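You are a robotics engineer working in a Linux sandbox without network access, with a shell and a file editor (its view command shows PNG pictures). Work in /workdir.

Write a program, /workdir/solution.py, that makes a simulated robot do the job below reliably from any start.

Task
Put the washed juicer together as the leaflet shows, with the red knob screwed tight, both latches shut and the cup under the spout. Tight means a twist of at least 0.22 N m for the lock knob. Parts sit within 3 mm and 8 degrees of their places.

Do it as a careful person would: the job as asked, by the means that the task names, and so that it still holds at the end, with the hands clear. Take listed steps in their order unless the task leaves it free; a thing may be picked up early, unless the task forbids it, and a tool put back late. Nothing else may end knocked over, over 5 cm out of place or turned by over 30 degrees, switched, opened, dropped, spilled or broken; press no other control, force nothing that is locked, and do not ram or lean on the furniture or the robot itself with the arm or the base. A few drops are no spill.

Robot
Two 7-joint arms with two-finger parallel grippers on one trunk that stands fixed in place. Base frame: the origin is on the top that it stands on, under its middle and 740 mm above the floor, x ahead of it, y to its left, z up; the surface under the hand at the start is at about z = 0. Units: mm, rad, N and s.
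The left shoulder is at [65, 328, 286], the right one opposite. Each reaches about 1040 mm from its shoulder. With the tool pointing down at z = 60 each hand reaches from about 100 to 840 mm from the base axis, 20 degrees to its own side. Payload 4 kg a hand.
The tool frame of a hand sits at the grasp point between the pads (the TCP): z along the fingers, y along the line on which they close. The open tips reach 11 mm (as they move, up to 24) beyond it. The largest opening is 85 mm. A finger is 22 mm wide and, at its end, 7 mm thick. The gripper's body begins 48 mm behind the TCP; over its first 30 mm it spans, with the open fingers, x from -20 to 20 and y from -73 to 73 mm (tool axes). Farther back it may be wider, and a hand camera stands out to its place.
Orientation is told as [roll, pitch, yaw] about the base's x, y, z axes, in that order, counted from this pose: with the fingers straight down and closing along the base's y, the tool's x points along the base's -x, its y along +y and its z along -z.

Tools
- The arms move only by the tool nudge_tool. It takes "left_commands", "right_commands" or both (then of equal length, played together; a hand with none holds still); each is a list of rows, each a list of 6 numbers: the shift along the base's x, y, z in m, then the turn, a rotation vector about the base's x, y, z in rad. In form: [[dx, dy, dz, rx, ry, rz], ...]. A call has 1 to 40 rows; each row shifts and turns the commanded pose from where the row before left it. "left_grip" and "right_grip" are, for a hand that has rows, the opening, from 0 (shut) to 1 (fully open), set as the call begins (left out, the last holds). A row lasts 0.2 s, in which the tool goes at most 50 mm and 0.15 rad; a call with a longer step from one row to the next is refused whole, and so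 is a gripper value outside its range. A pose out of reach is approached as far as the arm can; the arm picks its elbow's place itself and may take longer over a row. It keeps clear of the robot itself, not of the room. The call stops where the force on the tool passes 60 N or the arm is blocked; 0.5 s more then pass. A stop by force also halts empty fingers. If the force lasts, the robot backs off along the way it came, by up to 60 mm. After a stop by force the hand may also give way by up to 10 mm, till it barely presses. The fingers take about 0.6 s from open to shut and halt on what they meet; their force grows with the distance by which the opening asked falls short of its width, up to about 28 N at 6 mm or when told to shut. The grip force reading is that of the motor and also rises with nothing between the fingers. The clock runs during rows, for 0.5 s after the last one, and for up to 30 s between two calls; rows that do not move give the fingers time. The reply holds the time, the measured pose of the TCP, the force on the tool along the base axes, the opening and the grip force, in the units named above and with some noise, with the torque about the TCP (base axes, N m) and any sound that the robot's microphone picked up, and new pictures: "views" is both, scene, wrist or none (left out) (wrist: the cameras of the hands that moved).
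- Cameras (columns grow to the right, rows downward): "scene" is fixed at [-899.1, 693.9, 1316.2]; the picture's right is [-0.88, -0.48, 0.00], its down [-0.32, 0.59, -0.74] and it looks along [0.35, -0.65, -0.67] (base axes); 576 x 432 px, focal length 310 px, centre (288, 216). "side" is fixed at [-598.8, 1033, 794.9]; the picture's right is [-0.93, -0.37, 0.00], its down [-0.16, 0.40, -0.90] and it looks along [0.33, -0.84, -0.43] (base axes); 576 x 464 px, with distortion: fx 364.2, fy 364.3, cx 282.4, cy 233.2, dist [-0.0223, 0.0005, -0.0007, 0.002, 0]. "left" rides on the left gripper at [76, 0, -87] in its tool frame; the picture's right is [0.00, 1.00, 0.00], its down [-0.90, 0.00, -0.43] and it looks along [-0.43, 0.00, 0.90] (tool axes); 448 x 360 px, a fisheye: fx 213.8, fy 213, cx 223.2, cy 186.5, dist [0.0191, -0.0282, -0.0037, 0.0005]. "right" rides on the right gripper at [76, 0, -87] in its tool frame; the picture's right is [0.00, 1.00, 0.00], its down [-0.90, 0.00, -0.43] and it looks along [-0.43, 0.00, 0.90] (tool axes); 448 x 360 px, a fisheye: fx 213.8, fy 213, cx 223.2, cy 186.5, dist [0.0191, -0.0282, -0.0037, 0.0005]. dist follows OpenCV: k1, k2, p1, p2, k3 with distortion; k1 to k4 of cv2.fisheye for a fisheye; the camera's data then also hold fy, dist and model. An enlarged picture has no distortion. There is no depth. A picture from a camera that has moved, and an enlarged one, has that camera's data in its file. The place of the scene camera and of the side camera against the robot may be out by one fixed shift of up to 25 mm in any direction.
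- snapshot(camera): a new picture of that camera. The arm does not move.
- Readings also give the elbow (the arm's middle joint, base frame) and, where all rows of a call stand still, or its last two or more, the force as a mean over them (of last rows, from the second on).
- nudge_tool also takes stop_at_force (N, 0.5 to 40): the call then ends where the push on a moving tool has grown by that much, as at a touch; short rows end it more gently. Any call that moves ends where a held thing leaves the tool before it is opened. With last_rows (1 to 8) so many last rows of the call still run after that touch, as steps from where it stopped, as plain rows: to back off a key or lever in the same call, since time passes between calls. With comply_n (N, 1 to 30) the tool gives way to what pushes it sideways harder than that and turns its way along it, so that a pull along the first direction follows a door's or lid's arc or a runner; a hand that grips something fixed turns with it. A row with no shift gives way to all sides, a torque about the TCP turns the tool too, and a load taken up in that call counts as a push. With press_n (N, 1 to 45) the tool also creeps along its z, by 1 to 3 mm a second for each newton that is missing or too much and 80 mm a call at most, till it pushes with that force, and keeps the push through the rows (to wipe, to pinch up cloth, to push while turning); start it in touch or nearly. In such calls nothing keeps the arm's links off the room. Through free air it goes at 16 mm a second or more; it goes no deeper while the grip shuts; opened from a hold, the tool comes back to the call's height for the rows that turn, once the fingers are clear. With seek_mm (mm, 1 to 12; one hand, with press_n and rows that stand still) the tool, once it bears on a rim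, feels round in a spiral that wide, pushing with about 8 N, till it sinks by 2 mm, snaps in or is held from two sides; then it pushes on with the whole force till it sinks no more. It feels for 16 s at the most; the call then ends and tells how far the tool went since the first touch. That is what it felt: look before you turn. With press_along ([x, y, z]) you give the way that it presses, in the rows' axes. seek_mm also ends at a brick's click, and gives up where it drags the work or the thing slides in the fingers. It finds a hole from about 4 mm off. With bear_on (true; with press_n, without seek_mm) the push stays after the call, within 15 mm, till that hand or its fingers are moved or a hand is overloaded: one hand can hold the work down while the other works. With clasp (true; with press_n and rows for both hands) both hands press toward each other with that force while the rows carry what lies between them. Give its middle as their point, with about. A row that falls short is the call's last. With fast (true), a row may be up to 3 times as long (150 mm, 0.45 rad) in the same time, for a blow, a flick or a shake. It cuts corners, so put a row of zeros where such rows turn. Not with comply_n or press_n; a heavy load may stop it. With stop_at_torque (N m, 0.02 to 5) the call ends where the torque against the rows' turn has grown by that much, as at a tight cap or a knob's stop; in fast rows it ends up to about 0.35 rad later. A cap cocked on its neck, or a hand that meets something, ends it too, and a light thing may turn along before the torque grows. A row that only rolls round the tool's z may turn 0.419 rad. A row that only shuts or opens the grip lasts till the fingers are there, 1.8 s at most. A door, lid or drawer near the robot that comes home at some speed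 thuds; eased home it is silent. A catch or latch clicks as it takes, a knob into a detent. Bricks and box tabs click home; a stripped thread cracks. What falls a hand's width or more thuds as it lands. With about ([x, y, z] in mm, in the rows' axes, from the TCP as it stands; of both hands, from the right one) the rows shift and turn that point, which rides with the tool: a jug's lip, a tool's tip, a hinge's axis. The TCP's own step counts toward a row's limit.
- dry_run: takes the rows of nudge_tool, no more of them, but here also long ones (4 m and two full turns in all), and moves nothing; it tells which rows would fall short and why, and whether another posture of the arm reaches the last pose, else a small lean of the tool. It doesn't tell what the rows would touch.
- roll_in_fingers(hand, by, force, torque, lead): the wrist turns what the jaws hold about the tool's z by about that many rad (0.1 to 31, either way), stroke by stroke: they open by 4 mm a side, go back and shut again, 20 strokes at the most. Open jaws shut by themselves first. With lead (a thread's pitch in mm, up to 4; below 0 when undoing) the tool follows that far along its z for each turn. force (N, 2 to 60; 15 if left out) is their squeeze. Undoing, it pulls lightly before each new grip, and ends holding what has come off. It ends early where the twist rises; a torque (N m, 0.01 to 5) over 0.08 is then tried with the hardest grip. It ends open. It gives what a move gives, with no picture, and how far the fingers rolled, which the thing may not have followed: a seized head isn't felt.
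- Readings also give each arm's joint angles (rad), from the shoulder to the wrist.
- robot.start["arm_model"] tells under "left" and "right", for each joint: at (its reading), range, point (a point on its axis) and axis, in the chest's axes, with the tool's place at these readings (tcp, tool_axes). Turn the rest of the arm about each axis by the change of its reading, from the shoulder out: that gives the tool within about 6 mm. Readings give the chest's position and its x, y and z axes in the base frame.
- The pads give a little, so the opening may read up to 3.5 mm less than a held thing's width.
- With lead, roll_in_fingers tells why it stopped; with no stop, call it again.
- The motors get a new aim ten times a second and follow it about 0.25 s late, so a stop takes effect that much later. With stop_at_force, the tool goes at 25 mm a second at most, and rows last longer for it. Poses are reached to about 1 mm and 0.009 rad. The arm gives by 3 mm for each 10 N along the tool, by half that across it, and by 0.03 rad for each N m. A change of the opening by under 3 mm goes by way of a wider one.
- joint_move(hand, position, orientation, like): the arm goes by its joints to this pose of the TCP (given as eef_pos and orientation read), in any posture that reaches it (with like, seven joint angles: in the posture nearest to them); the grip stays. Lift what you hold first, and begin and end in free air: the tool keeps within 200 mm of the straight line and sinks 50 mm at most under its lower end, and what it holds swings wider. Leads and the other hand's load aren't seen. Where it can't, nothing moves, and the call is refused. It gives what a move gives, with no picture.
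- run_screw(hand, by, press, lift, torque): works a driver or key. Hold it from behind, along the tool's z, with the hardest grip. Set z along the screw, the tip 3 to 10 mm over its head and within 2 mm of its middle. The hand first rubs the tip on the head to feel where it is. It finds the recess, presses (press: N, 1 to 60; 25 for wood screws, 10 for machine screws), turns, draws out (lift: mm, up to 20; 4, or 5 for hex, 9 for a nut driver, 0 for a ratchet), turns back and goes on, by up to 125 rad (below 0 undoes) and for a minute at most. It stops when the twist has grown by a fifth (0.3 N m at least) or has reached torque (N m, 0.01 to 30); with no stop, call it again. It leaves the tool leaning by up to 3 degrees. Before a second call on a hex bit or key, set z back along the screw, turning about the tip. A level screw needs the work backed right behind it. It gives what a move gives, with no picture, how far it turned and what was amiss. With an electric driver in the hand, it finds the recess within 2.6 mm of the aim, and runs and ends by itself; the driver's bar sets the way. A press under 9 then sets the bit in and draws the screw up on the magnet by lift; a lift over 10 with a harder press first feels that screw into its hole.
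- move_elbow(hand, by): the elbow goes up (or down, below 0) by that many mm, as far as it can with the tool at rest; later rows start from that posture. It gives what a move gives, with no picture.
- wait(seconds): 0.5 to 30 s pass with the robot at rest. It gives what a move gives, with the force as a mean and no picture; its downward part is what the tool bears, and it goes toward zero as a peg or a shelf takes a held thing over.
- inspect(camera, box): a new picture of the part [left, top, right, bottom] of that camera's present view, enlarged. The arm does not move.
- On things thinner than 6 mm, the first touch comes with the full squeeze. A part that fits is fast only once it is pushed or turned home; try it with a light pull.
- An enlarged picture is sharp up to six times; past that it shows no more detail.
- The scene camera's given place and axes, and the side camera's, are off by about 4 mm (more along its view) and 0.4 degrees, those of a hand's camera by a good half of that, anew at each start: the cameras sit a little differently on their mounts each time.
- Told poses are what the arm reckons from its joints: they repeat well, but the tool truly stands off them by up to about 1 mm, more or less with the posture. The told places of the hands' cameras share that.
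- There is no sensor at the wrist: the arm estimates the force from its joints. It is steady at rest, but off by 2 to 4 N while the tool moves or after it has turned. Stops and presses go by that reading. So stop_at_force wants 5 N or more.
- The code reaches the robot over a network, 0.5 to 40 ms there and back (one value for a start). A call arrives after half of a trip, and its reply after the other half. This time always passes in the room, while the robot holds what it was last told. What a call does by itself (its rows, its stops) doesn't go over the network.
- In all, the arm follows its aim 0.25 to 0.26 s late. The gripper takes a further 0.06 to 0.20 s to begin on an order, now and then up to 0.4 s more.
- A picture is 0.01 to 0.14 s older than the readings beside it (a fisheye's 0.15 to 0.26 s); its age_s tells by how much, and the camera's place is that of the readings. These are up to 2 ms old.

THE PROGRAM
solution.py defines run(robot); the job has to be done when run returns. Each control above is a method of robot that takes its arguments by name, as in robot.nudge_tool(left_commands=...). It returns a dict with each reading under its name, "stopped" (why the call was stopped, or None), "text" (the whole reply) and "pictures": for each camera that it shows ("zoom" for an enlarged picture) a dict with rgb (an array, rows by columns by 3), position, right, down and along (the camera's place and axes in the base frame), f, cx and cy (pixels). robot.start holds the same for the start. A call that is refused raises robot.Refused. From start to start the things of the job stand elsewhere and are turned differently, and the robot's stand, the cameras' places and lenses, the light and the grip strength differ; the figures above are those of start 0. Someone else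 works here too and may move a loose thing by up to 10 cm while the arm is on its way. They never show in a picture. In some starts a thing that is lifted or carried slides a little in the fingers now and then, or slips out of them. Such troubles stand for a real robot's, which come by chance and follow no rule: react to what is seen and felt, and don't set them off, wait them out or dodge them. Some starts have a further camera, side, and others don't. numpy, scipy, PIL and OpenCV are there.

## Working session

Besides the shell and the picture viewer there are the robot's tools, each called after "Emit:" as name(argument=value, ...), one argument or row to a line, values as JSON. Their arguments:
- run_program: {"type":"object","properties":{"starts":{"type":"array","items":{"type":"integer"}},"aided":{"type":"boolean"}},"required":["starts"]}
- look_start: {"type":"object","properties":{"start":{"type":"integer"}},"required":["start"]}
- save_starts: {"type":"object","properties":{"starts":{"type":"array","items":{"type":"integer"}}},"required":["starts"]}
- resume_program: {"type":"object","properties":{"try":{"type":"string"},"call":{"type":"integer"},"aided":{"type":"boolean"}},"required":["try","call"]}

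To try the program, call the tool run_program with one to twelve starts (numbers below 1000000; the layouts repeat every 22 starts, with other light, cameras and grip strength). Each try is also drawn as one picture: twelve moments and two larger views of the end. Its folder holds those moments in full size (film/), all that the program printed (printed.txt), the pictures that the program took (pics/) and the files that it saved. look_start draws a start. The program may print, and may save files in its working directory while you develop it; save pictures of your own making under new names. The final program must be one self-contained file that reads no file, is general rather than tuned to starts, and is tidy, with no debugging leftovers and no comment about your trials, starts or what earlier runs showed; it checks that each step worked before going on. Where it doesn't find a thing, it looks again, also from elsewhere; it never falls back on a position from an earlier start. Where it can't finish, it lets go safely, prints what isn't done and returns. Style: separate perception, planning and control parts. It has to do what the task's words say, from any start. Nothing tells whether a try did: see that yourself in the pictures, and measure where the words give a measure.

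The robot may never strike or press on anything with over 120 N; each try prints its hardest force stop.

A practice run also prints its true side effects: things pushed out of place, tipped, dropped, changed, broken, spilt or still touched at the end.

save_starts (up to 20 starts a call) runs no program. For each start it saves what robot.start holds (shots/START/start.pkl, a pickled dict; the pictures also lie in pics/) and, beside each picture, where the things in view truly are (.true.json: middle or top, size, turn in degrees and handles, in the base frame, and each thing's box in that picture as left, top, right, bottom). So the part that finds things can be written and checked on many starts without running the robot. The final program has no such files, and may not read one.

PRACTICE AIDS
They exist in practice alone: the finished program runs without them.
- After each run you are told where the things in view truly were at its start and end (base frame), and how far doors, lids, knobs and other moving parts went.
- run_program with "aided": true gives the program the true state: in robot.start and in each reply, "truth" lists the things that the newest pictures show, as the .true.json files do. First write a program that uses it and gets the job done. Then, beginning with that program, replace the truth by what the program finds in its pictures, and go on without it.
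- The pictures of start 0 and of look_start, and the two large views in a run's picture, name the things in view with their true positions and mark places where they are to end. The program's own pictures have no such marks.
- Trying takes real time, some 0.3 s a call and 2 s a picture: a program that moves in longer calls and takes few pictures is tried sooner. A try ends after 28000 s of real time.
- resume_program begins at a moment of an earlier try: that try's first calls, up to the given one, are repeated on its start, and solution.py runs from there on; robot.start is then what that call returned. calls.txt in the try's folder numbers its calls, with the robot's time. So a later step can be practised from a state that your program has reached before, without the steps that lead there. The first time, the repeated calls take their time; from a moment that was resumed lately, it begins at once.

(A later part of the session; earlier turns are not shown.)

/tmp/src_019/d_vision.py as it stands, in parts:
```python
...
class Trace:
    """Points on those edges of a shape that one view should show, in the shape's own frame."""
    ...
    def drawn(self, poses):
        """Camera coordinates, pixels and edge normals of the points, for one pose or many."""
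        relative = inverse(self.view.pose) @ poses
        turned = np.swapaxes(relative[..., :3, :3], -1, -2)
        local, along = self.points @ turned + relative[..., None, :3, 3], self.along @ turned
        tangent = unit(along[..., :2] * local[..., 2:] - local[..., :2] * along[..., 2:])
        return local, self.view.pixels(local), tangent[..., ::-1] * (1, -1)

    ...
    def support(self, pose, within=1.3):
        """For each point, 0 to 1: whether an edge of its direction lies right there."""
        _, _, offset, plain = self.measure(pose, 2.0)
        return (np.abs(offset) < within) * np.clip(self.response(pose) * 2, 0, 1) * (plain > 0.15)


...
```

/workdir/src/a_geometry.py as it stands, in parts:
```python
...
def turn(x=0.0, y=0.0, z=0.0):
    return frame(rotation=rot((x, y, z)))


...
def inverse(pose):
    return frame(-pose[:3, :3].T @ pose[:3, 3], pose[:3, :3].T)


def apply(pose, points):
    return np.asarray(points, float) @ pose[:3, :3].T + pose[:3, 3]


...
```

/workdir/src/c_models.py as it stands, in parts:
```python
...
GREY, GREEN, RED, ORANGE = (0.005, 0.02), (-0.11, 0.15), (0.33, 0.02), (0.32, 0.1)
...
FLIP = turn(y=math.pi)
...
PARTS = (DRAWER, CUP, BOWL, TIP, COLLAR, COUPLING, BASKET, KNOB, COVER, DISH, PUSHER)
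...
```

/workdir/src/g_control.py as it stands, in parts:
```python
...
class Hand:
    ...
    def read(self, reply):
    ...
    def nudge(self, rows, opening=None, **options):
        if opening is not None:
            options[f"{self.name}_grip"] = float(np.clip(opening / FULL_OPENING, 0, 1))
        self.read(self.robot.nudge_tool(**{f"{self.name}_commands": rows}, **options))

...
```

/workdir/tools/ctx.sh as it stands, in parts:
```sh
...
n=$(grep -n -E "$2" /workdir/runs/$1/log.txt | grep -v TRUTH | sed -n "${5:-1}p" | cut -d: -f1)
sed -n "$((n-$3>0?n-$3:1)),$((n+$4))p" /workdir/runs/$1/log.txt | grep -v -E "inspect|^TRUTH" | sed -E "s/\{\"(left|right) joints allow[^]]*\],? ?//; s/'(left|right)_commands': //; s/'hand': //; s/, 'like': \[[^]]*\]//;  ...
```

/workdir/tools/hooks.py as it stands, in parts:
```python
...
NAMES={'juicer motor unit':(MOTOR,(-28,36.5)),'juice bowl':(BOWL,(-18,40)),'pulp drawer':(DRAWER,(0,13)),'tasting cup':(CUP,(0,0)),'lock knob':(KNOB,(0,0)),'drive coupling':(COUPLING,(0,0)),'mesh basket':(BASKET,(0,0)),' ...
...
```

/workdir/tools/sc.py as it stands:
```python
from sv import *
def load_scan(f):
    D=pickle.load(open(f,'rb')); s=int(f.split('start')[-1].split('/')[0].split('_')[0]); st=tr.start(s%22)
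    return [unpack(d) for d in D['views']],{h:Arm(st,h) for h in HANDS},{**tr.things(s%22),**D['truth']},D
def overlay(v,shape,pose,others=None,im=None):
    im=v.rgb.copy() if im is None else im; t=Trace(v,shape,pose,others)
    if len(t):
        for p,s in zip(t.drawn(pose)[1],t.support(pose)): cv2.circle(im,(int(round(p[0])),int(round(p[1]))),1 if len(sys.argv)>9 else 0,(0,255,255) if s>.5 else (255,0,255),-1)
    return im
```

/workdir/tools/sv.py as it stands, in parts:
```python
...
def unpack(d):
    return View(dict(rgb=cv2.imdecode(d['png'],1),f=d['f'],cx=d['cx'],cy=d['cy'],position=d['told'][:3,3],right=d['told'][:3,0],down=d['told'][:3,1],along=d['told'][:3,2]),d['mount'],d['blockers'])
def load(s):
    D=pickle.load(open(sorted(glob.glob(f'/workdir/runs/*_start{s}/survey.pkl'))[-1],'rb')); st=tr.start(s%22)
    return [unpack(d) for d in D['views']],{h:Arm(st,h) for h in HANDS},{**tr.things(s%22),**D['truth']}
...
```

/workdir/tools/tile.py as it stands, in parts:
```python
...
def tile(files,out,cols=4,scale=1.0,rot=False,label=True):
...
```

View /workdir/view/a.png

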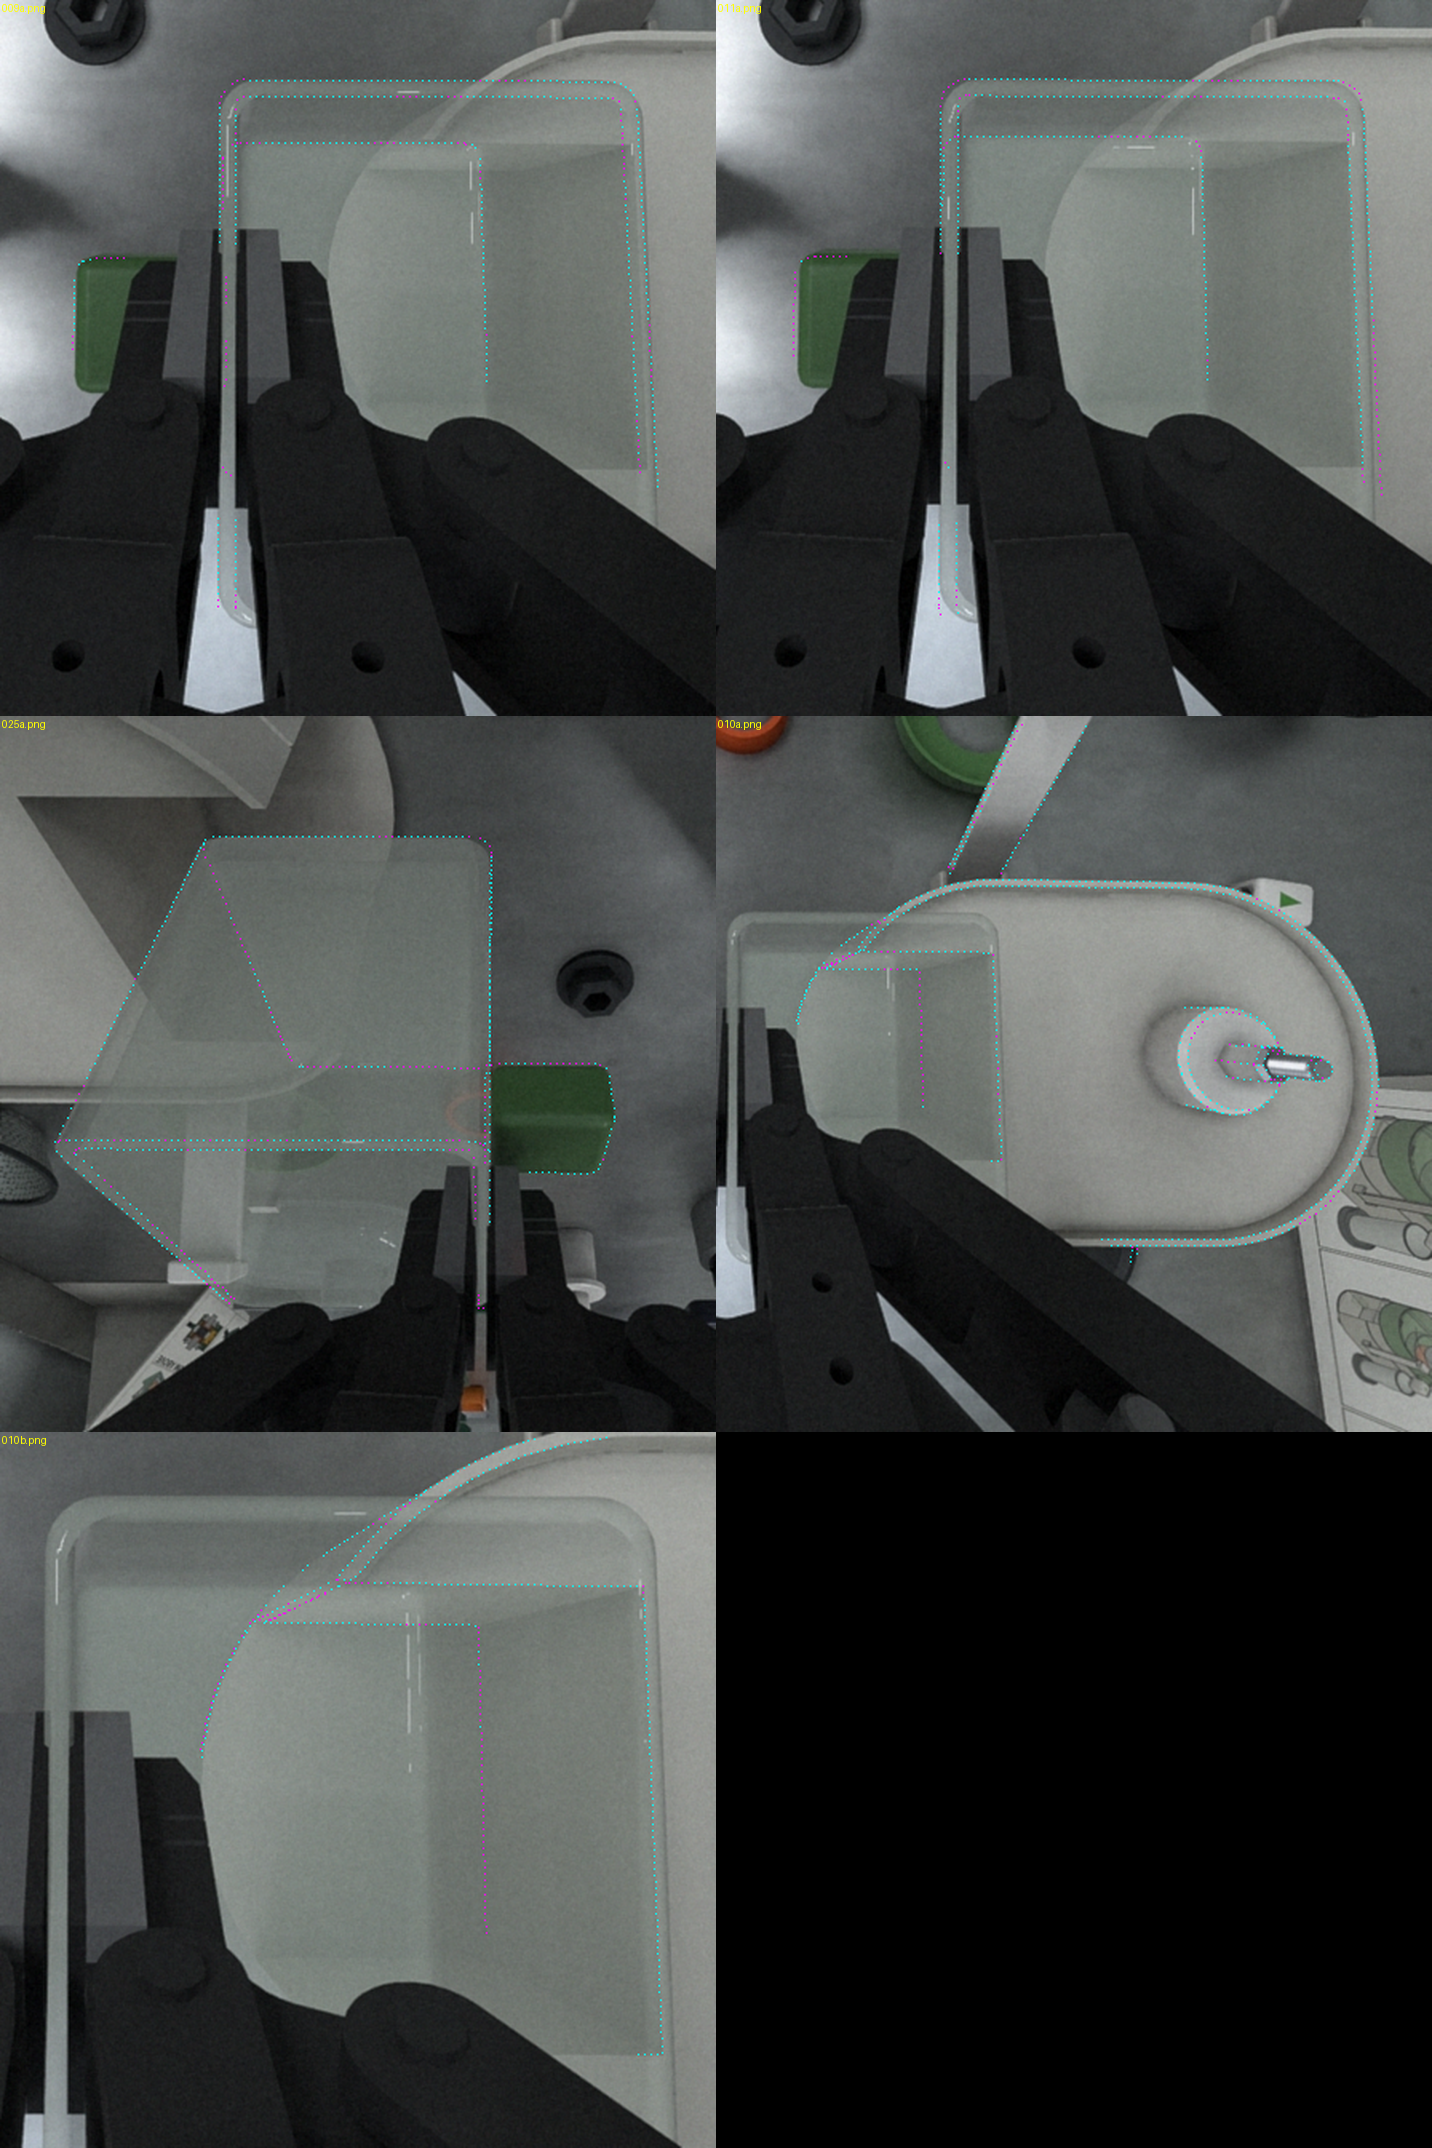

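```bash
cd /workdir; python3 - <<'EOF'
import sys
sys.path.insert(0,'/workdir/tools'); from ed import sub
sub('c','''push=8, twins=[FLIP], tint=GREEN,
''','''push=8, tint=GREEN,
              twins=[turn(y=k * math.pi / 2) for k in (1, 2, 3)],
''')
EOF
cd tools; export OMP_NUM_THREADS=1 OPENBLAS_NUM_THREADS=1; (timeout 500 python3 s6.py 026_start112 71 106 2>&1 | grep -v revisit | cut -c1-200) ; cd ..; grep "^      \." runs/026_start119/log.txt | grep -v inspect | sed -n '/^      \. 25[0-9] /,/^      \. 29[5-9] /p' | sed -E "s/\{\"(left|right) joints allow[^]]*\],? ?//; s/'(left|right)_commands': //; s/'hand': //; s/nudge_tool //; s/ T\[[^]]*\]//; s/ F\[[^]]*\]//; s/ +/ /g" | cut -c1-260
```

```text
   found pulp drawer -
   found pulp drawer -
   found pulp drawer -
   found pulp drawer s0.73 n404 off[1.04 0.05 0.  ] tilt90/90
   found pulp drawer -
   found pulp drawer -
   found pulp drawer -
71 4 missing [] 26s
106 20 missing [] 3s
 . 250 t414.0 {'1rows sum[0.0, 0.0, 0.0, 0.0, 0.0, 0.0]', 'right_grip': 0.61} p[496.9 -45. 122.9] w52.8/0.0 q[ 0.58 0.68 0.01 1.51 -0.01 0.95 -0.83] }
 . 253 t415.7 {'4rows sum[-0.75, 0.05, -57.32, -0.0, -0.0, -0.0]'} p[495.8 -44.3 64.7] w52.8/0.1 q[ 0.59 0.76 0.01 1.56 -0.01 0.82 -0.84] }
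 . 255 t418.2 {'9rows sum[0.23, -0.42, -37.52, 0.0, 0.0, -0.0]', 'stop_at_force': 10} p[495.2 -45.7 28.1] w52.8/0.1 q[ 0.58 0.83 0.01 1.58 -0.01 0.73 -0.83] }
 . 256 t418.9 {'1rows sum[0.83, 0.98, -0.92, -0.0, -0.0, -0.0]', 'stop_at_force': 10} p[496.7 -44.5 26.9] w52.8/0.0 q[ 0.58 0.83 0.01 1.58 -0.01 0.73 -0.83] }
 . 257 t420.1 {'1rows sum[0.0, 0.0, 0.0, 0.0, 0.0, 0.0]', 'right_grip': 0.0} p[496.7 -44.5 26.8] w27.6/33.2 q[ 0.58 0.83 0.01 1.58 -0.01 0.73 -0.83] }
 . 258 t422.0 {'7rows sum[-0.67, -0.22, 95.38, -0.0, -0.0, -0.0]'} p[495.8 -44. 122.7] w27.6/33.7 q[ 0.59 0.68 0.02 1.5 -0.01 0.96 -0.85] }
 . 260 t425.6 joint_move {'right', 'position': [376.06, -137.7, 236.51], 'orientation': [-0.0, -0.0, 2.84], 'like': [0.54, 0.23, 0.0, 1.84, -0.01, 1.07, -0.84]} p[ 376. -138.1 236.2] w27.6/33.8 q[ 0.56 0.23 0.02 1.84 -0.01 1.07 -0.83] {}
 . 261 t426.7 joint_move {'right', 'position': [354.32, -153.34, 199.01], 'orientation': [-0.0, -0.01, 2.84], 'like': [0.53, 0.22, 0.0, 1.99, -0.01, 0.93, -0.83]} p[ 354.7 -153.1 198.8] w27.6/34.2 q[ 0.54 0.22 0.02 1.99 -0.02 0.93 -0.82] {}
 . 265 t432.4 {'6rows sum[0.04, 0.81, -22.82, 0.0, -0.0, -0.0]', 'stop_at_force': 12} p[ 354.5 -152. 175.6] w27.6/33.9 q[ 0.54 0.26 0.02 2.04 -0.02 0.84 -0.82] }
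 . 266 t433.1 {'1rows sum[0.24, -0.29, 0.38, -0.0, 0.0, 0.0]', 'stop_at_force': 12} p[ 354.4 -152.3 176.4] w27.6/33.8 q[ 0.55 0.26 0.02 2.03 -0.01 0.86 -0.84] }
 . 267 t433.8 {'1rows sum[0.34, 0.01, -0.42, 0.01, 0.0, -0.0]', 'stop_at_force': 12} p[ 354.8 -152.9 175.6] w27.6/34.2 q[ 0.53 0.26 0.01 2.04 -0.03 0.85 -0.81] }
 . 268 t435.9 {'8rows sum[-0.06, 0.61, -12.62, -0.01, -0.0, 0.0]', 'stop_at_force': 9} p[ 354.3 -153.2 164.4] w27.3/34.0 q[ 0.55 0.28 0.02 2.05 -0.01 0.82 -0.83] }
 . 269 t437.5 {'5rows sum[0.0, 0.0, 0.0, 0.0, 0.0, 0.0]', 'press_n': 5, 'press_along': [-0.0, -0.0, -1.0]} p[ 354.3 -153.1 164.4] w27.3/34.0 q[ 0.55 0.28 0.02 2.05 -0.01 0.82 -0.83] }
 . 270 t503.2 roll_in_fingers {'right', 'by': 31, 'force': 15, 'torque': 0.32, 'lead': 1.25} p[ 353.2 -152.9 162.2] w41.3/0.0 q[ 1.52 0.92 1.74 2.09 -0.93 1.37 -3.05] {'fingers rolled': 15.882, 'strokes': 6}
 . 271 t563.1 roll_in_fingers {'right', 'by': 31, 'force': 15, 'torque': 0.32, 'lead': 1.25} p[ 353. -153. 160.] w41.3/0.0 q[ 1.51 0.92 1.72 2.09 -0.93 1.38 -3.06] {'fingers rolled': 12.566, 'strokes': 5}
 . 272 t617.5 roll_in_fingers {'right', 'by': 31, 'force': 15, 'torque': 0.32, 'lead': 1.25} p[ 353.1 -152.8 158.6] w41.3/0.0 q[ 1.52 0.77 1.58 2.09 -0.84 1.22 -2.66] {'stopped': 'the twist at the wrist rose to the torque asked for', 'fingers rolled': 8.919, '
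 . 273 t629.1 roll_in_fingers {'right', 'by': 31, 'force': 15, 'torque': 0.32, 'lead': 1.25} p[ 353.1 -152.7 158.6] w41.3/0.1 q[ 1.52 0.8 1.61 2.09 -0.86 1.25 -2.78] {'stopped': 'the twist at the wrist rose to the torque asked for', 'fingers rolled': 0.017, 's
 . 274 t630.4 {'1rows sum[0.0, 0.0, 0.0, 0.0, 0.0, 0.0]', 'right_grip': 0.52} p[ 353.1 -152.7 158.5] w44.1/0.0 q[ 1.52 0.8 1.61 2.09 -0.86 1.25 -2.78] }
 . 275 t631.7 {'4rows sum[0.01, -0.01, 26.0, 0.0, 0.0, 0.0]'} p[ 352.7 -153.2 185.1] w44.1/0.0 q[ 1.55 0.77 1.67 2.05 -0.8 1.3 -2.82] }
 . 276 t632.8 {'3rows sum[0.41, 0.49, 44.4, -0.0, -0.0, -0.0]'} p[ 352.9 -153.8 229. ] w44.1/0.1 q[ 1.6 0.74 1.78 1.97 -0.74 1.42 -2.85] }
 . 279 t639.4 {'6rows sum[0.0, 0.0, 131.0, 0.0, 0.0, 0.0]'} p[ 353. -152.9 360.5] w44.1/0.1 q[ 1.64 0.67 1.98 1.64 -0.62 1.77 -2.94] }
 . 280 joint_move {'right', 'position': [437.28, 192.09, 360.0], 'orientation': [0.0, 0.0, -1.84], 'like': [0.95, 0.93, -0.0, 0.86, -0.0, 1.35, 0.36]} REFUSED it found no way there; nothing moved
 . 281 t640.5 {'1rows sum[0.0, 0.0, 0.0, 0.0, 0.0, 0.0]', 'right_grip': 0.64} p[ 353.1 -153. 360.4] w53.9/0.1 q[ 1.64 0.67 1.98 1.64 -0.62 1.77 -2.94] }
 . 282 t641.9 {'4rows sum[0.01, -0.01, 26.0, 0.0, 0.0, 0.0]'} p[ 353.1 -152.7 386.4] w53.9/0.1 q[ 1.63 0.64 2. 1.56 -0.6 1.83 -2.96] }
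 . 283 t643.0 {'3rows sum[0.01, -0.31, 45.0, 0.0, 0.0, 0.0]'} p[ 353. -152.9 430.9] w53.9/0.0 q[ 1.61 0.59 2. 1.42 -0.57 1.93 -3.02] }
 . 284 t646.3 {'1rows sum[0.0, 0.0, 0.0, 0.0, 0.0, 0.0]'} p[ 352.9 -152.9 430.6] w53.9/0.2 q[ 1.61 0.59 2. 1.42 -0.57 1.93 -3.02] }
 . 285 t652.1 joint_move {'right', 'position': [353.0, 7.1, 400.0], 'orientation': [0.0, 0.0, 1.57], 'like': [0.86, 0.32, 0.0, 1.17, 0.0, 1.65, -2.43]} p[353. 7.1 399.9] w53.9/0.1 q[ 0.87 0.32 0.02 1.17 -0. 1.65 -2.42] {}
 . 286 t652.8 {'1rows sum[0.0, -0.0, 0.1, 0.0, 0.0, -0.0]'} p[353.2 6.8 399.8] w53.9/0.1 q[ 0.86 0.32 0.02 1.17 -0.01 1.65 -2.41] }
 . 287 t653.9 {'1rows sum[0.0, 0.0, 0.0, 0.0, 0.0, 0.0]', 'right_grip': 1.0} p[353.2 6.8 399.9] w85.0/0.1 q[ 0.86 0.32 0.02 1.17 -0.01 1.65 -2.41] }
 . 288 t654.6 {'1rows sum[0.0, 0.0, 0.0, 0.0, 0.0, 0.0]'} p[353.2 6.8 399.8] w85.0/0.0 q[ 0.86 0.32 0.02 1.17 -0.01 1.65 -2.41] }
 . 291 t657.1 joint_move {'right', 'position': [353.0, -242.9, 400.0], 'orientation': [0.0, 0.0, 1.57], 'like': [0.29, -0.02, 0.0, 1.58, 0.0, 1.58, -1.86]} p[ 352.5 -243.6 399.7] w85.0/0.1 q[ 0.39 -0.03 0.1 1.59 0. 1.58 -1.86] {}
 . 292 t657.9 {'1rows sum[0.0, 0.0, 0.0, 0.0, 0.0, 0.0]'} p[ 352.8 -243.2 399.6] w85.0/0.0 q[ 0.39 -0.02 0.1 1.59 0. 1.58 -1.86] }
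 . 295 t663.5 joint_move {'right', 'position': [437.38, 190.8, 159.45], 'orientation': [0.0, 0.0, 1.83], 'like': [0.94, 0.93, -0.0, 0.87, 0.0, 1.35, -2.25]} p[436.9 191. 158.8] w85.0/0.0 q[ 0.95 0.93 0.02 0.87 -0.02 1.35 -2.25] {}
```

```bash
cd /workdir; cat > tools/b1.py <<'EOF'
"""in-hand fit errors of a part, in the tool frame: python3 b1.py name globs"""
from sc import *
import re
part=[p for p in PARTS if p.name==sys.argv[1]][0]; n,off=[(n,o) for n,(q,o) in NAMES.items() if q is part][0]
def cases():
    for g in sys.argv[2:]:
        for d in sorted(glob.glob('/workdir/runs/'+g)):
            for k in re.findall(r'load '+part.name+r' #(\d+)',open(d+'/log.txt').read()):
                D=pickle.load(open(f'{d}/fits/{int(k):03d}.pkl','rb'))
                if n in D['truth']: yield d[14:],int(k),D
if __name__=='__main__':
    R=[]
    for d,k,D in cases():
        t=D['truth'][n]; tool=D['about']; p=D['result'][0]
        e=apply(p,(-off[0],-off[1],t['size'][2]/2))-t['centre']; h=inverse(p)@tool
        R.append((round(h[1,3]),round(math.degrees(math.atan2(tool[2,0],-tool[2,2]))/10)*10,*(tool[:3,:3].T@e)))
    R=np.array(R)
    for key in sorted({tuple(r[:2]) for r in R}):
        m=R[(R[:,:2]==key).all(1),2:]; print(key,len(m),m.mean(0).round(1),m.std(0).round(1))
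EOF
cd tools; export OMP_NUM_THREADS=1 OPENBLAS_NUM_THREADS=1; timeout 500 python3 b1.py "pulp drawer" '023_start*' '025_start*' '026_start*' | sed 's/np.float64//g'; cat ../src/b_shapes.py | sed -n 1,157p
```

```text
((-64.0), (-40.0)) 1 [-3.5  1.8  1.8] [0. 0. 0.]
((-63.0), (-40.0)) 2 [-2.6 -0.   1.2] [0.3 0.6 0.2]
((-59.0), (-20.0)) 1 [-3.2  0.1  1.6] [0. 0. 0.]
((-58.0), (-20.0)) 2 [-4.7  0.5  1.4] [1.5 1.  1.3]
((-58.0), (-10.0)) 1 [-5.7  1.4 -0.2] [0. 0. 0.]
((-58.0), (20.0)) 2 [ 0.2 -0.4 -1.4] [0.1 0.4 0.1]
((-57.0), (-20.0)) 3 [-1.6 -0.4  0.2] [0.6 0.4 0.9]
((-56.0), (-20.0)) 5 [-2.   0.3  0.2] [0.3 0.4 0.5]
((-55.0), (-20.0)) 3 [-2.1  0.1 -0.8] [0.5 0.3 0.4]
((-32.0), (0.0)) 1 [-0.7 -0.4 -0.1] [0. 0. 0.]
((-32.0), (30.0)) 1 [-1.7 -0.2  0. ] [0. 0. 0.]
((-31.0), (-50.0)) 1 [-2.5  0.4 -0.2] [0. 0. 0.]
((-31.0), (-40.0)) 2 [-1.8  0.4  1.4] [0.2 0.3 0. ]
((-31.0), (-30.0)) 9 [-1.3 -0.1  1.2] [0.4 0.4 0.3]
((-31.0), (-20.0)) 8 [-1.4 -0.2  0.5] [0.5 0.5 0.3]
((-31.0), (0.0)) 20 [-1.1 -0.2  0.4] [0.7 0.6 0.5]
((-31.0), (30.0)) 6 [-1.3 -0.5 -0.4] [0.6 0.5 0.6]
((-30.0), (-40.0)) 2 [-1.8  0.1  0.7] [0.7 0.3 0.4]
((-30.0), (-30.0)) 10 [-1.6 -0.4  1. ] [0.6 0.6 0.5]
((-30.0), (-20.0)) 6 [-1.3  0.1  1.1] [0.6 0.7 0.3]
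((-30.0), (0.0)) 6 [-0.7  0.2  0.4] [0.5 0.7 0.2]
((-30.0), (10.0)) 2 [ 0.5  0.8 -1.2] [0.1 0.  0.6]
((-30.0), (30.0)) 1 [-1.1  1.4  0.2] [0. 0. 0.]
((0.0), (-50.0)) 1 [-2.7 -0.4  1.5] [0. 0. 0.]
((0.0), (-10.0)) 1 [-1.8  0.8  1.2] [0. 0. 0.]
((3.0), (-20.0)) 4 [-1.3 -0.1  0.4] [0.4 0.3 0.2]
((4.0), (-20.0)) 2 [-1.1  0.7  0.4] [0.2 0.1 0.2]
((5.0), (-20.0)) 2 [-1.9 -0.2  0.6] [0.2 0.5 0.2]
from a_geometry import *

# ======================================================================================
# Shapes: triangle meshes with the edges that a camera can see
# ======================================================================================

SIDES = 48


def stadium(radius, length=0.0):
    """Outline of a circle about the origin, drawn out towards -y by `length`."""
    if not length:
        return polar(radius, np.arange(SIDES) * 2 * math.pi / SIDES)[:, :2]
    half = polar(radius, np.linspace(0, math.pi, SIDES // 2 + 1))[:, :2]
    return np.vstack([half, -half - (0, length)])


def hexagon(flats, corners=6):
    """Hexagon with a flat facing +x, `flats` across, with `corners` points on its outline."""
    angle = np.arange(corners) * 2 * math.pi / corners + (math.pi / 6 if corners == 6 else 0)
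    return polar(flats / 2 / np.cos(wrap(angle, math.pi / 3)), angle)[:, :2]


def rounded(half_x, half_y, radius):
    arc = np.linspace(0, math.pi / 2, 5)
    signs = ((1, 1), (-1, 1), (-1, -1), (1, -1))
    return np.vstack([polar(radius, arc + k * math.pi / 2)[:, :2] + (sx * (half_x - radius), sy * (half_y - radius))
                      for k, (sx, sy) in enumerate(signs)])


def ring(outline, z):
    return np.column_stack([outline, np.full(len(outline), float(z))])


def cap(points):
    """Triangles that fill a flat outline which runs anticlockwise about z."""
    left, out = list(range(len(points))), []
    while len(left) > 3:
        for k in range(len(left)):
            ear = [left[k - 1], left[k], left[(k + 1) % len(left)]]
            corners = points[ear, :2]
            sides = np.roll(corners, -1, 0) - corners
            rest = points[[i for i in left if i not in ear], None, :2] - corners
            inside = (sides[:, 0] * rest[..., 1] - sides[:, 1] * rest[..., 0] > -1e-9).all(1)
            if sides[0, 0] * sides[1, 1] - sides[0, 1] * sides[1, 0] > 1e-9 and not inside.any():
                break
        out.append(ear)
        del left[k]
    return points[np.array(out + [left])]


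def ball_triangles(balls):
    """A rough skin over balls, which are rows of x, y, z and radius."""
    rim = polar(1, np.arange(5) * math.pi / 2)
    upper = np.array([(a, b, UP) for a, b in zip(rim, rim[1:])])
    faces = 1.45 * np.concatenate([upper, upper[:, ::-1] * (1, 1, -1)])
    return (balls[:, None, None, :3] + faces * balls[:, None, None, 3:]).reshape(-1, 3, 3)


class Shape:
    """Triangles, and the outward edges between them, each with the normals of its two faces."""

    def __init__(self, triangles, opaque, edges, normals, sharp):
        self.triangles, self.opaque = triangles, opaque
        self.edges, self.normals, self.sharp = edges, normals, sharp
        self._skins = {}

    @classmethod
    def loft(cls, rings, hollow=False, clear=False, smooth=False):
        """Skin over rings that go up the outside; a hollow shape goes on down the inside."""
        rings = np.array(list(rings) + ([rings[0]] if hollow else []), float)
        a, d = rings[:-1], rings[1:]
        b, c = np.roll(a, -1, 1), np.roll(d, -1, 1)
        faces = [np.stack([a, b, c], 2).reshape(-1, 3, 3), np.stack([a, c, d], 2).reshape(-1, 3, 3)]
        if not hollow:
            faces += [cap(rings[0])[:, ::-1], cap(rings[-1])]
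        faces = np.concatenate(faces)
        normal = unit(np.cross(faces[:, 1] - faces[:, 0], faces[:, 2] - faces[:, 0]))
        seen, edges, normals = {}, [], []
        for index, face in enumerate(faces):
            for k in range(3):
                p, q = face[k], face[(k + 1) % 3]
                other = seen.get((q.tobytes(), p.tobytes()))
                if other is None:
                    seen[p.tobytes(), q.tobytes()] = index
                elif np.cross(normal[index], normal[other]) @ unit(q - p) > 0.02:
                    edges.append((p, q))
                    normals.append((normal[index], normal[other]))
        normals = np.array(normals)
        sharp = ((normals[:, 0] * normals[:, 1]).sum(1) < 0.88) & (not smooth)
        return cls(faces, np.full(len(faces), not clear), np.array(edges), normals, np.where(sharp, 1 + clear, 0))

    @classmethod
    def lathe(cls, profile, length=0.0, **kind):
        return cls.loft([ring(stadium(r, length), z) for r, z in profile], **kind)

    @classmethod
    def prism(cls, outline, low, high, **kind):
        return cls.loft([ring(outline, low), ring(outline, high)], **kind)

    @classmethod
    def box(cls, x, y, z, **kind):
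        return cls.prism([(x[0], y[0]), (x[1], y[0]), (x[1], y[1]), (x[0], y[1])], *z, **kind)

    @classmethod
    def pebble(cls, centre, size, radius):
        """Box with all its edges rounded."""
        half, rings = np.array(size) / 2, []
        for angle in np.r_[np.linspace(-1.4, 0, 4), np.linspace(1e-9, 1.4, 4)]:
            inset = radius * (1 - math.cos(angle))
            z = (half[2] - radius) * (1 if angle > 0 else -1) + radius * math.sin(angle)
            rings.append(ring(rounded(half[0] - inset, half[1] - inset, radius - inset), z) + centre)
        return cls.loft(rings, smooth=True)

    def __add__(self, other):
        names = ("triangles", "opaque", "edges", "normals", "sharp")
        return Shape(*(np.concatenate([getattr(self, n), getattr(other, n)]) for n in names))

    def moved(self, pose):
        return Shape(apply(pose, self.triangles), self.opaque, apply(pose, self.edges),
                     self.normals @ pose[:3, :3].T, self.sharp)

    def showing(self, test):
        """The same solid with only those edges to look for whose middles (x, y, z) pass the test."""
        keep = test(*self.edges.mean(1).T)
        return Shape(self.triangles, self.opaque, self.edges[keep], self.normals[keep], self.sharp[keep])

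    def plain(self):
        return self.showing(lambda x, y, z: np.zeros(len(x), bool))

    def centre_of_weight(self):
        sides = self.triangles[:, 1:] - self.triangles[:, :1]
        return np.average(self.triangles.mean(1), 0, np.linalg.norm(np.cross(sides[:, 0], sides[:, 1]), axis=1))

    def solid(self, pose):
        """The triangles that hide what lies behind them."""
        return apply(pose, self.triangles[self.opaque])

    def outline(self, eye):
        """Indices of the edges that stand out when seen from `eye`: creases and silhouettes."""
        facing = np.einsum("efk,ek->ef", self.normals, eye - self.edges.mean(1)) > 0
        shown = (facing[:, 0] != facing[:, 1]) | ((self.sharp == 1) & facing.any(1)) | (self.sharp == 2)
        return np.flatnonzero(shown)

    def skin(self, spacing=3.0):
        """Points all over the surface, for clearance checks."""
        if spacing not in self._skins:
            clouds = []
            for face in self.triangles:
                lengths = np.linalg.norm(np.roll(face, -1, 0) - np.roll(face, -2, 0), axis=1)
                apex, left, right = np.roll(face, -lengths.argmin(), 0)
                base = np.linspace(left, right, int(lengths.min() / spacing * 1.5) + 2)
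                clouds.append(np.linspace(base, apex, int(lengths.max() / spacing * 1.5) + 2).reshape(-1, 3))
            cloud = np.concatenate(clouds)
            cells = np.round(cloud / spacing).astype(np.int64) @ (1 << 40, 1 << 20, 1)
            self._skins[spacing] = cloud[np.unique(cells, return_index=True)[1]]
        return self._skins[spacing]
```

```bash
cd /workdir/tools; export OMP_NUM_THREADS=1 OPENBLAS_NUM_THREADS=1; for p in bowl cover "feed dish" pusher basket "spout tip" cup coupling; do echo "== $p"; timeout 500 python3 b1.py "$p" '025_start*' '026_start*' | sed 's/np.float64//g' | awk '$3>=4' | head -5; done; cat > b2.py <<'EOF'
from b1 import *
ims=[]
for d,k,D in cases():
    if (d,k) in [('025_start96',4),('026_start110',5),('026_start114',9)] or len(ims)<0: pass
    t=D['truth'][n]; tool=D['about']; p=D['result'][0]; h=inverse(p)@tool
    lean=round(math.degrees(math.atan2(tool[2,0],-tool[2,2]))/10)*10
    if round(h[1,3]) in(-30,-31) and lean in (0,-20) and t['tilt']<1 and len(ims)<4 and d not in [x[0] for x in ims]:
        v=unpack(D['views'][0]); im=cv2.resize(v.rgb,None,fx=2,fy=2,interpolation=cv2.INTER_CUBIC); im=np.clip((im.astype(float)-im.mean())*2.2+128,0,255).astype(np.uint8)
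        tr_=Trace(v,part.shape,p,step=9)
        for q,s in zip(tr_.drawn(p)[1],tr_.support(p)): cv2.circle(im,(int(round(q[0]*2+.5)),int(round(q[1]*2+.5))),1,(0,255,255) if s>.5 else (255,0,255),-1)
        ims.append((d,im)); print(d,k,lean)
tile([i for _,i in ims],'/workdir/view/a.png',2,1)
EOF
timeout 200 python3 b2.py "pulp drawer" '025_start9*' '026_start11*'
```

```text
== bowl
((-57.0), (-10.0)) 5 [-0.5 -0.3  0.5] [0.5 0.5 0.5]
((-57.0), (0.0)) 13 [-0.3  0.2  0.3] [0.6 0.4 0.3]
((-56.0), (-10.0)) 9 [-0.5 -0.1  0.2] [0.6 0.3 0.5]
((-56.0), (0.0)) 11 [-0.1 -0.4  0.2] [0.4 0.9 0.4]
== cover
((-1.0), (0.0)) 5 [-0.2  0.   0.2] [0.4 0.5 0.5]
((0.0), (0.0)) 22 [-0.2 -0.1  0.3] [0.6 0.6 0.6]
((0.0), (10.0)) 4 [-0.6  0.3  0.4] [0.3 0.6 0.4]
((1.0), (0.0)) 11 [-0.   0.2  0.1] [0.6 0.5 0.8]
== feed dish
((-13.0), (0.0)) 5 [0.5 0.4 0.3] [0.4 0.4 0.4]
((27.0), (0.0)) 4 [ 0.3 -0.1 -0. ] [0.2 0.8 0.7]
== pusher
((-1.0), (-10.0)) 4 [-0.1 -0.2 -0.2] [0.3 0.4 0.1]
((0.0), (-10.0)) 10 [-0.5  0.1  0. ] [0.6 0.6 0.3]
((0.0), (0.0)) 5 [-0.4  0.  -0. ] [0.5 0.7 0.3]
((0.0), (10.0)) 5 [-0.4 -0.5 -0.1] [0.7 0.3 0.2]
((1.0), (-20.0)) 4 [-0.1  0.1 -0.2] [0.3 0.7 0.2]
== basket
((-1.0), (0.0)) 11 [-0.7 -0.4  0.6] [0.6 0.5 0.3]
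((0.0), (0.0)) 18 [-1.   0.1  1. ] [0.6 0.7 0.4]
((1.0), (10.0)) 4 [-0.5  0.   0.4] [0.5 0.5 0.2]
== spout tip
((0.0), (-20.0)) 5 [-0.3 -0.4 -0.9] [0.4 0.8 0.4]
((0.0), (-10.0)) 6 [ 0.   0.1 -0.7] [0.4 0.7 0.3]
((0.0), (0.0)) 22 [-0.3 -0.3 -0.3] [0.7 0.4 0.4]
((1.0), (-10.0)) 6 [-0.1  0.3 -0.8] [0.8 0.4 0.2]
((1.0), (0.0)) 10 [ 0.   0.5 -0.7] [0.7 0.7 1. ]
== cup
((-3.0), (-30.0)) 5 [-1.1 -0.1  1.3] [0.7 0.2 0.3]
((-3.0), (-10.0)) 4 [-1.7 -0.3  1.5] [0.1 0.5 0.4]
((-2.0), (-10.0)) 9 [-1.3  0.1  1.2] [0.4 0.6 0.3]
((0.0), (10.0)) 5 [-0.7 -0.   1. ] [0.6 0.5 0.5]
== coupling
((0.0), (-10.0)) 7 [-0.5  0.4  0.2] [0.4 0.5 0.3]
((0.0), (10.0)) 8 [-0.6 -0.2  0.2] [0.6 0.5 1. ]
((1.0), (-10.0)) 7 [-0.9  0.1  0.3] [0.5 0.5 0.3]
((5.0), (-40.0)) 4 [-0.1  0.3 -0.7] [0.6 0.2 0.2]
025_start91 9 0
025_start93 4 0
025_start96 10 0
025_start98 10 0
```

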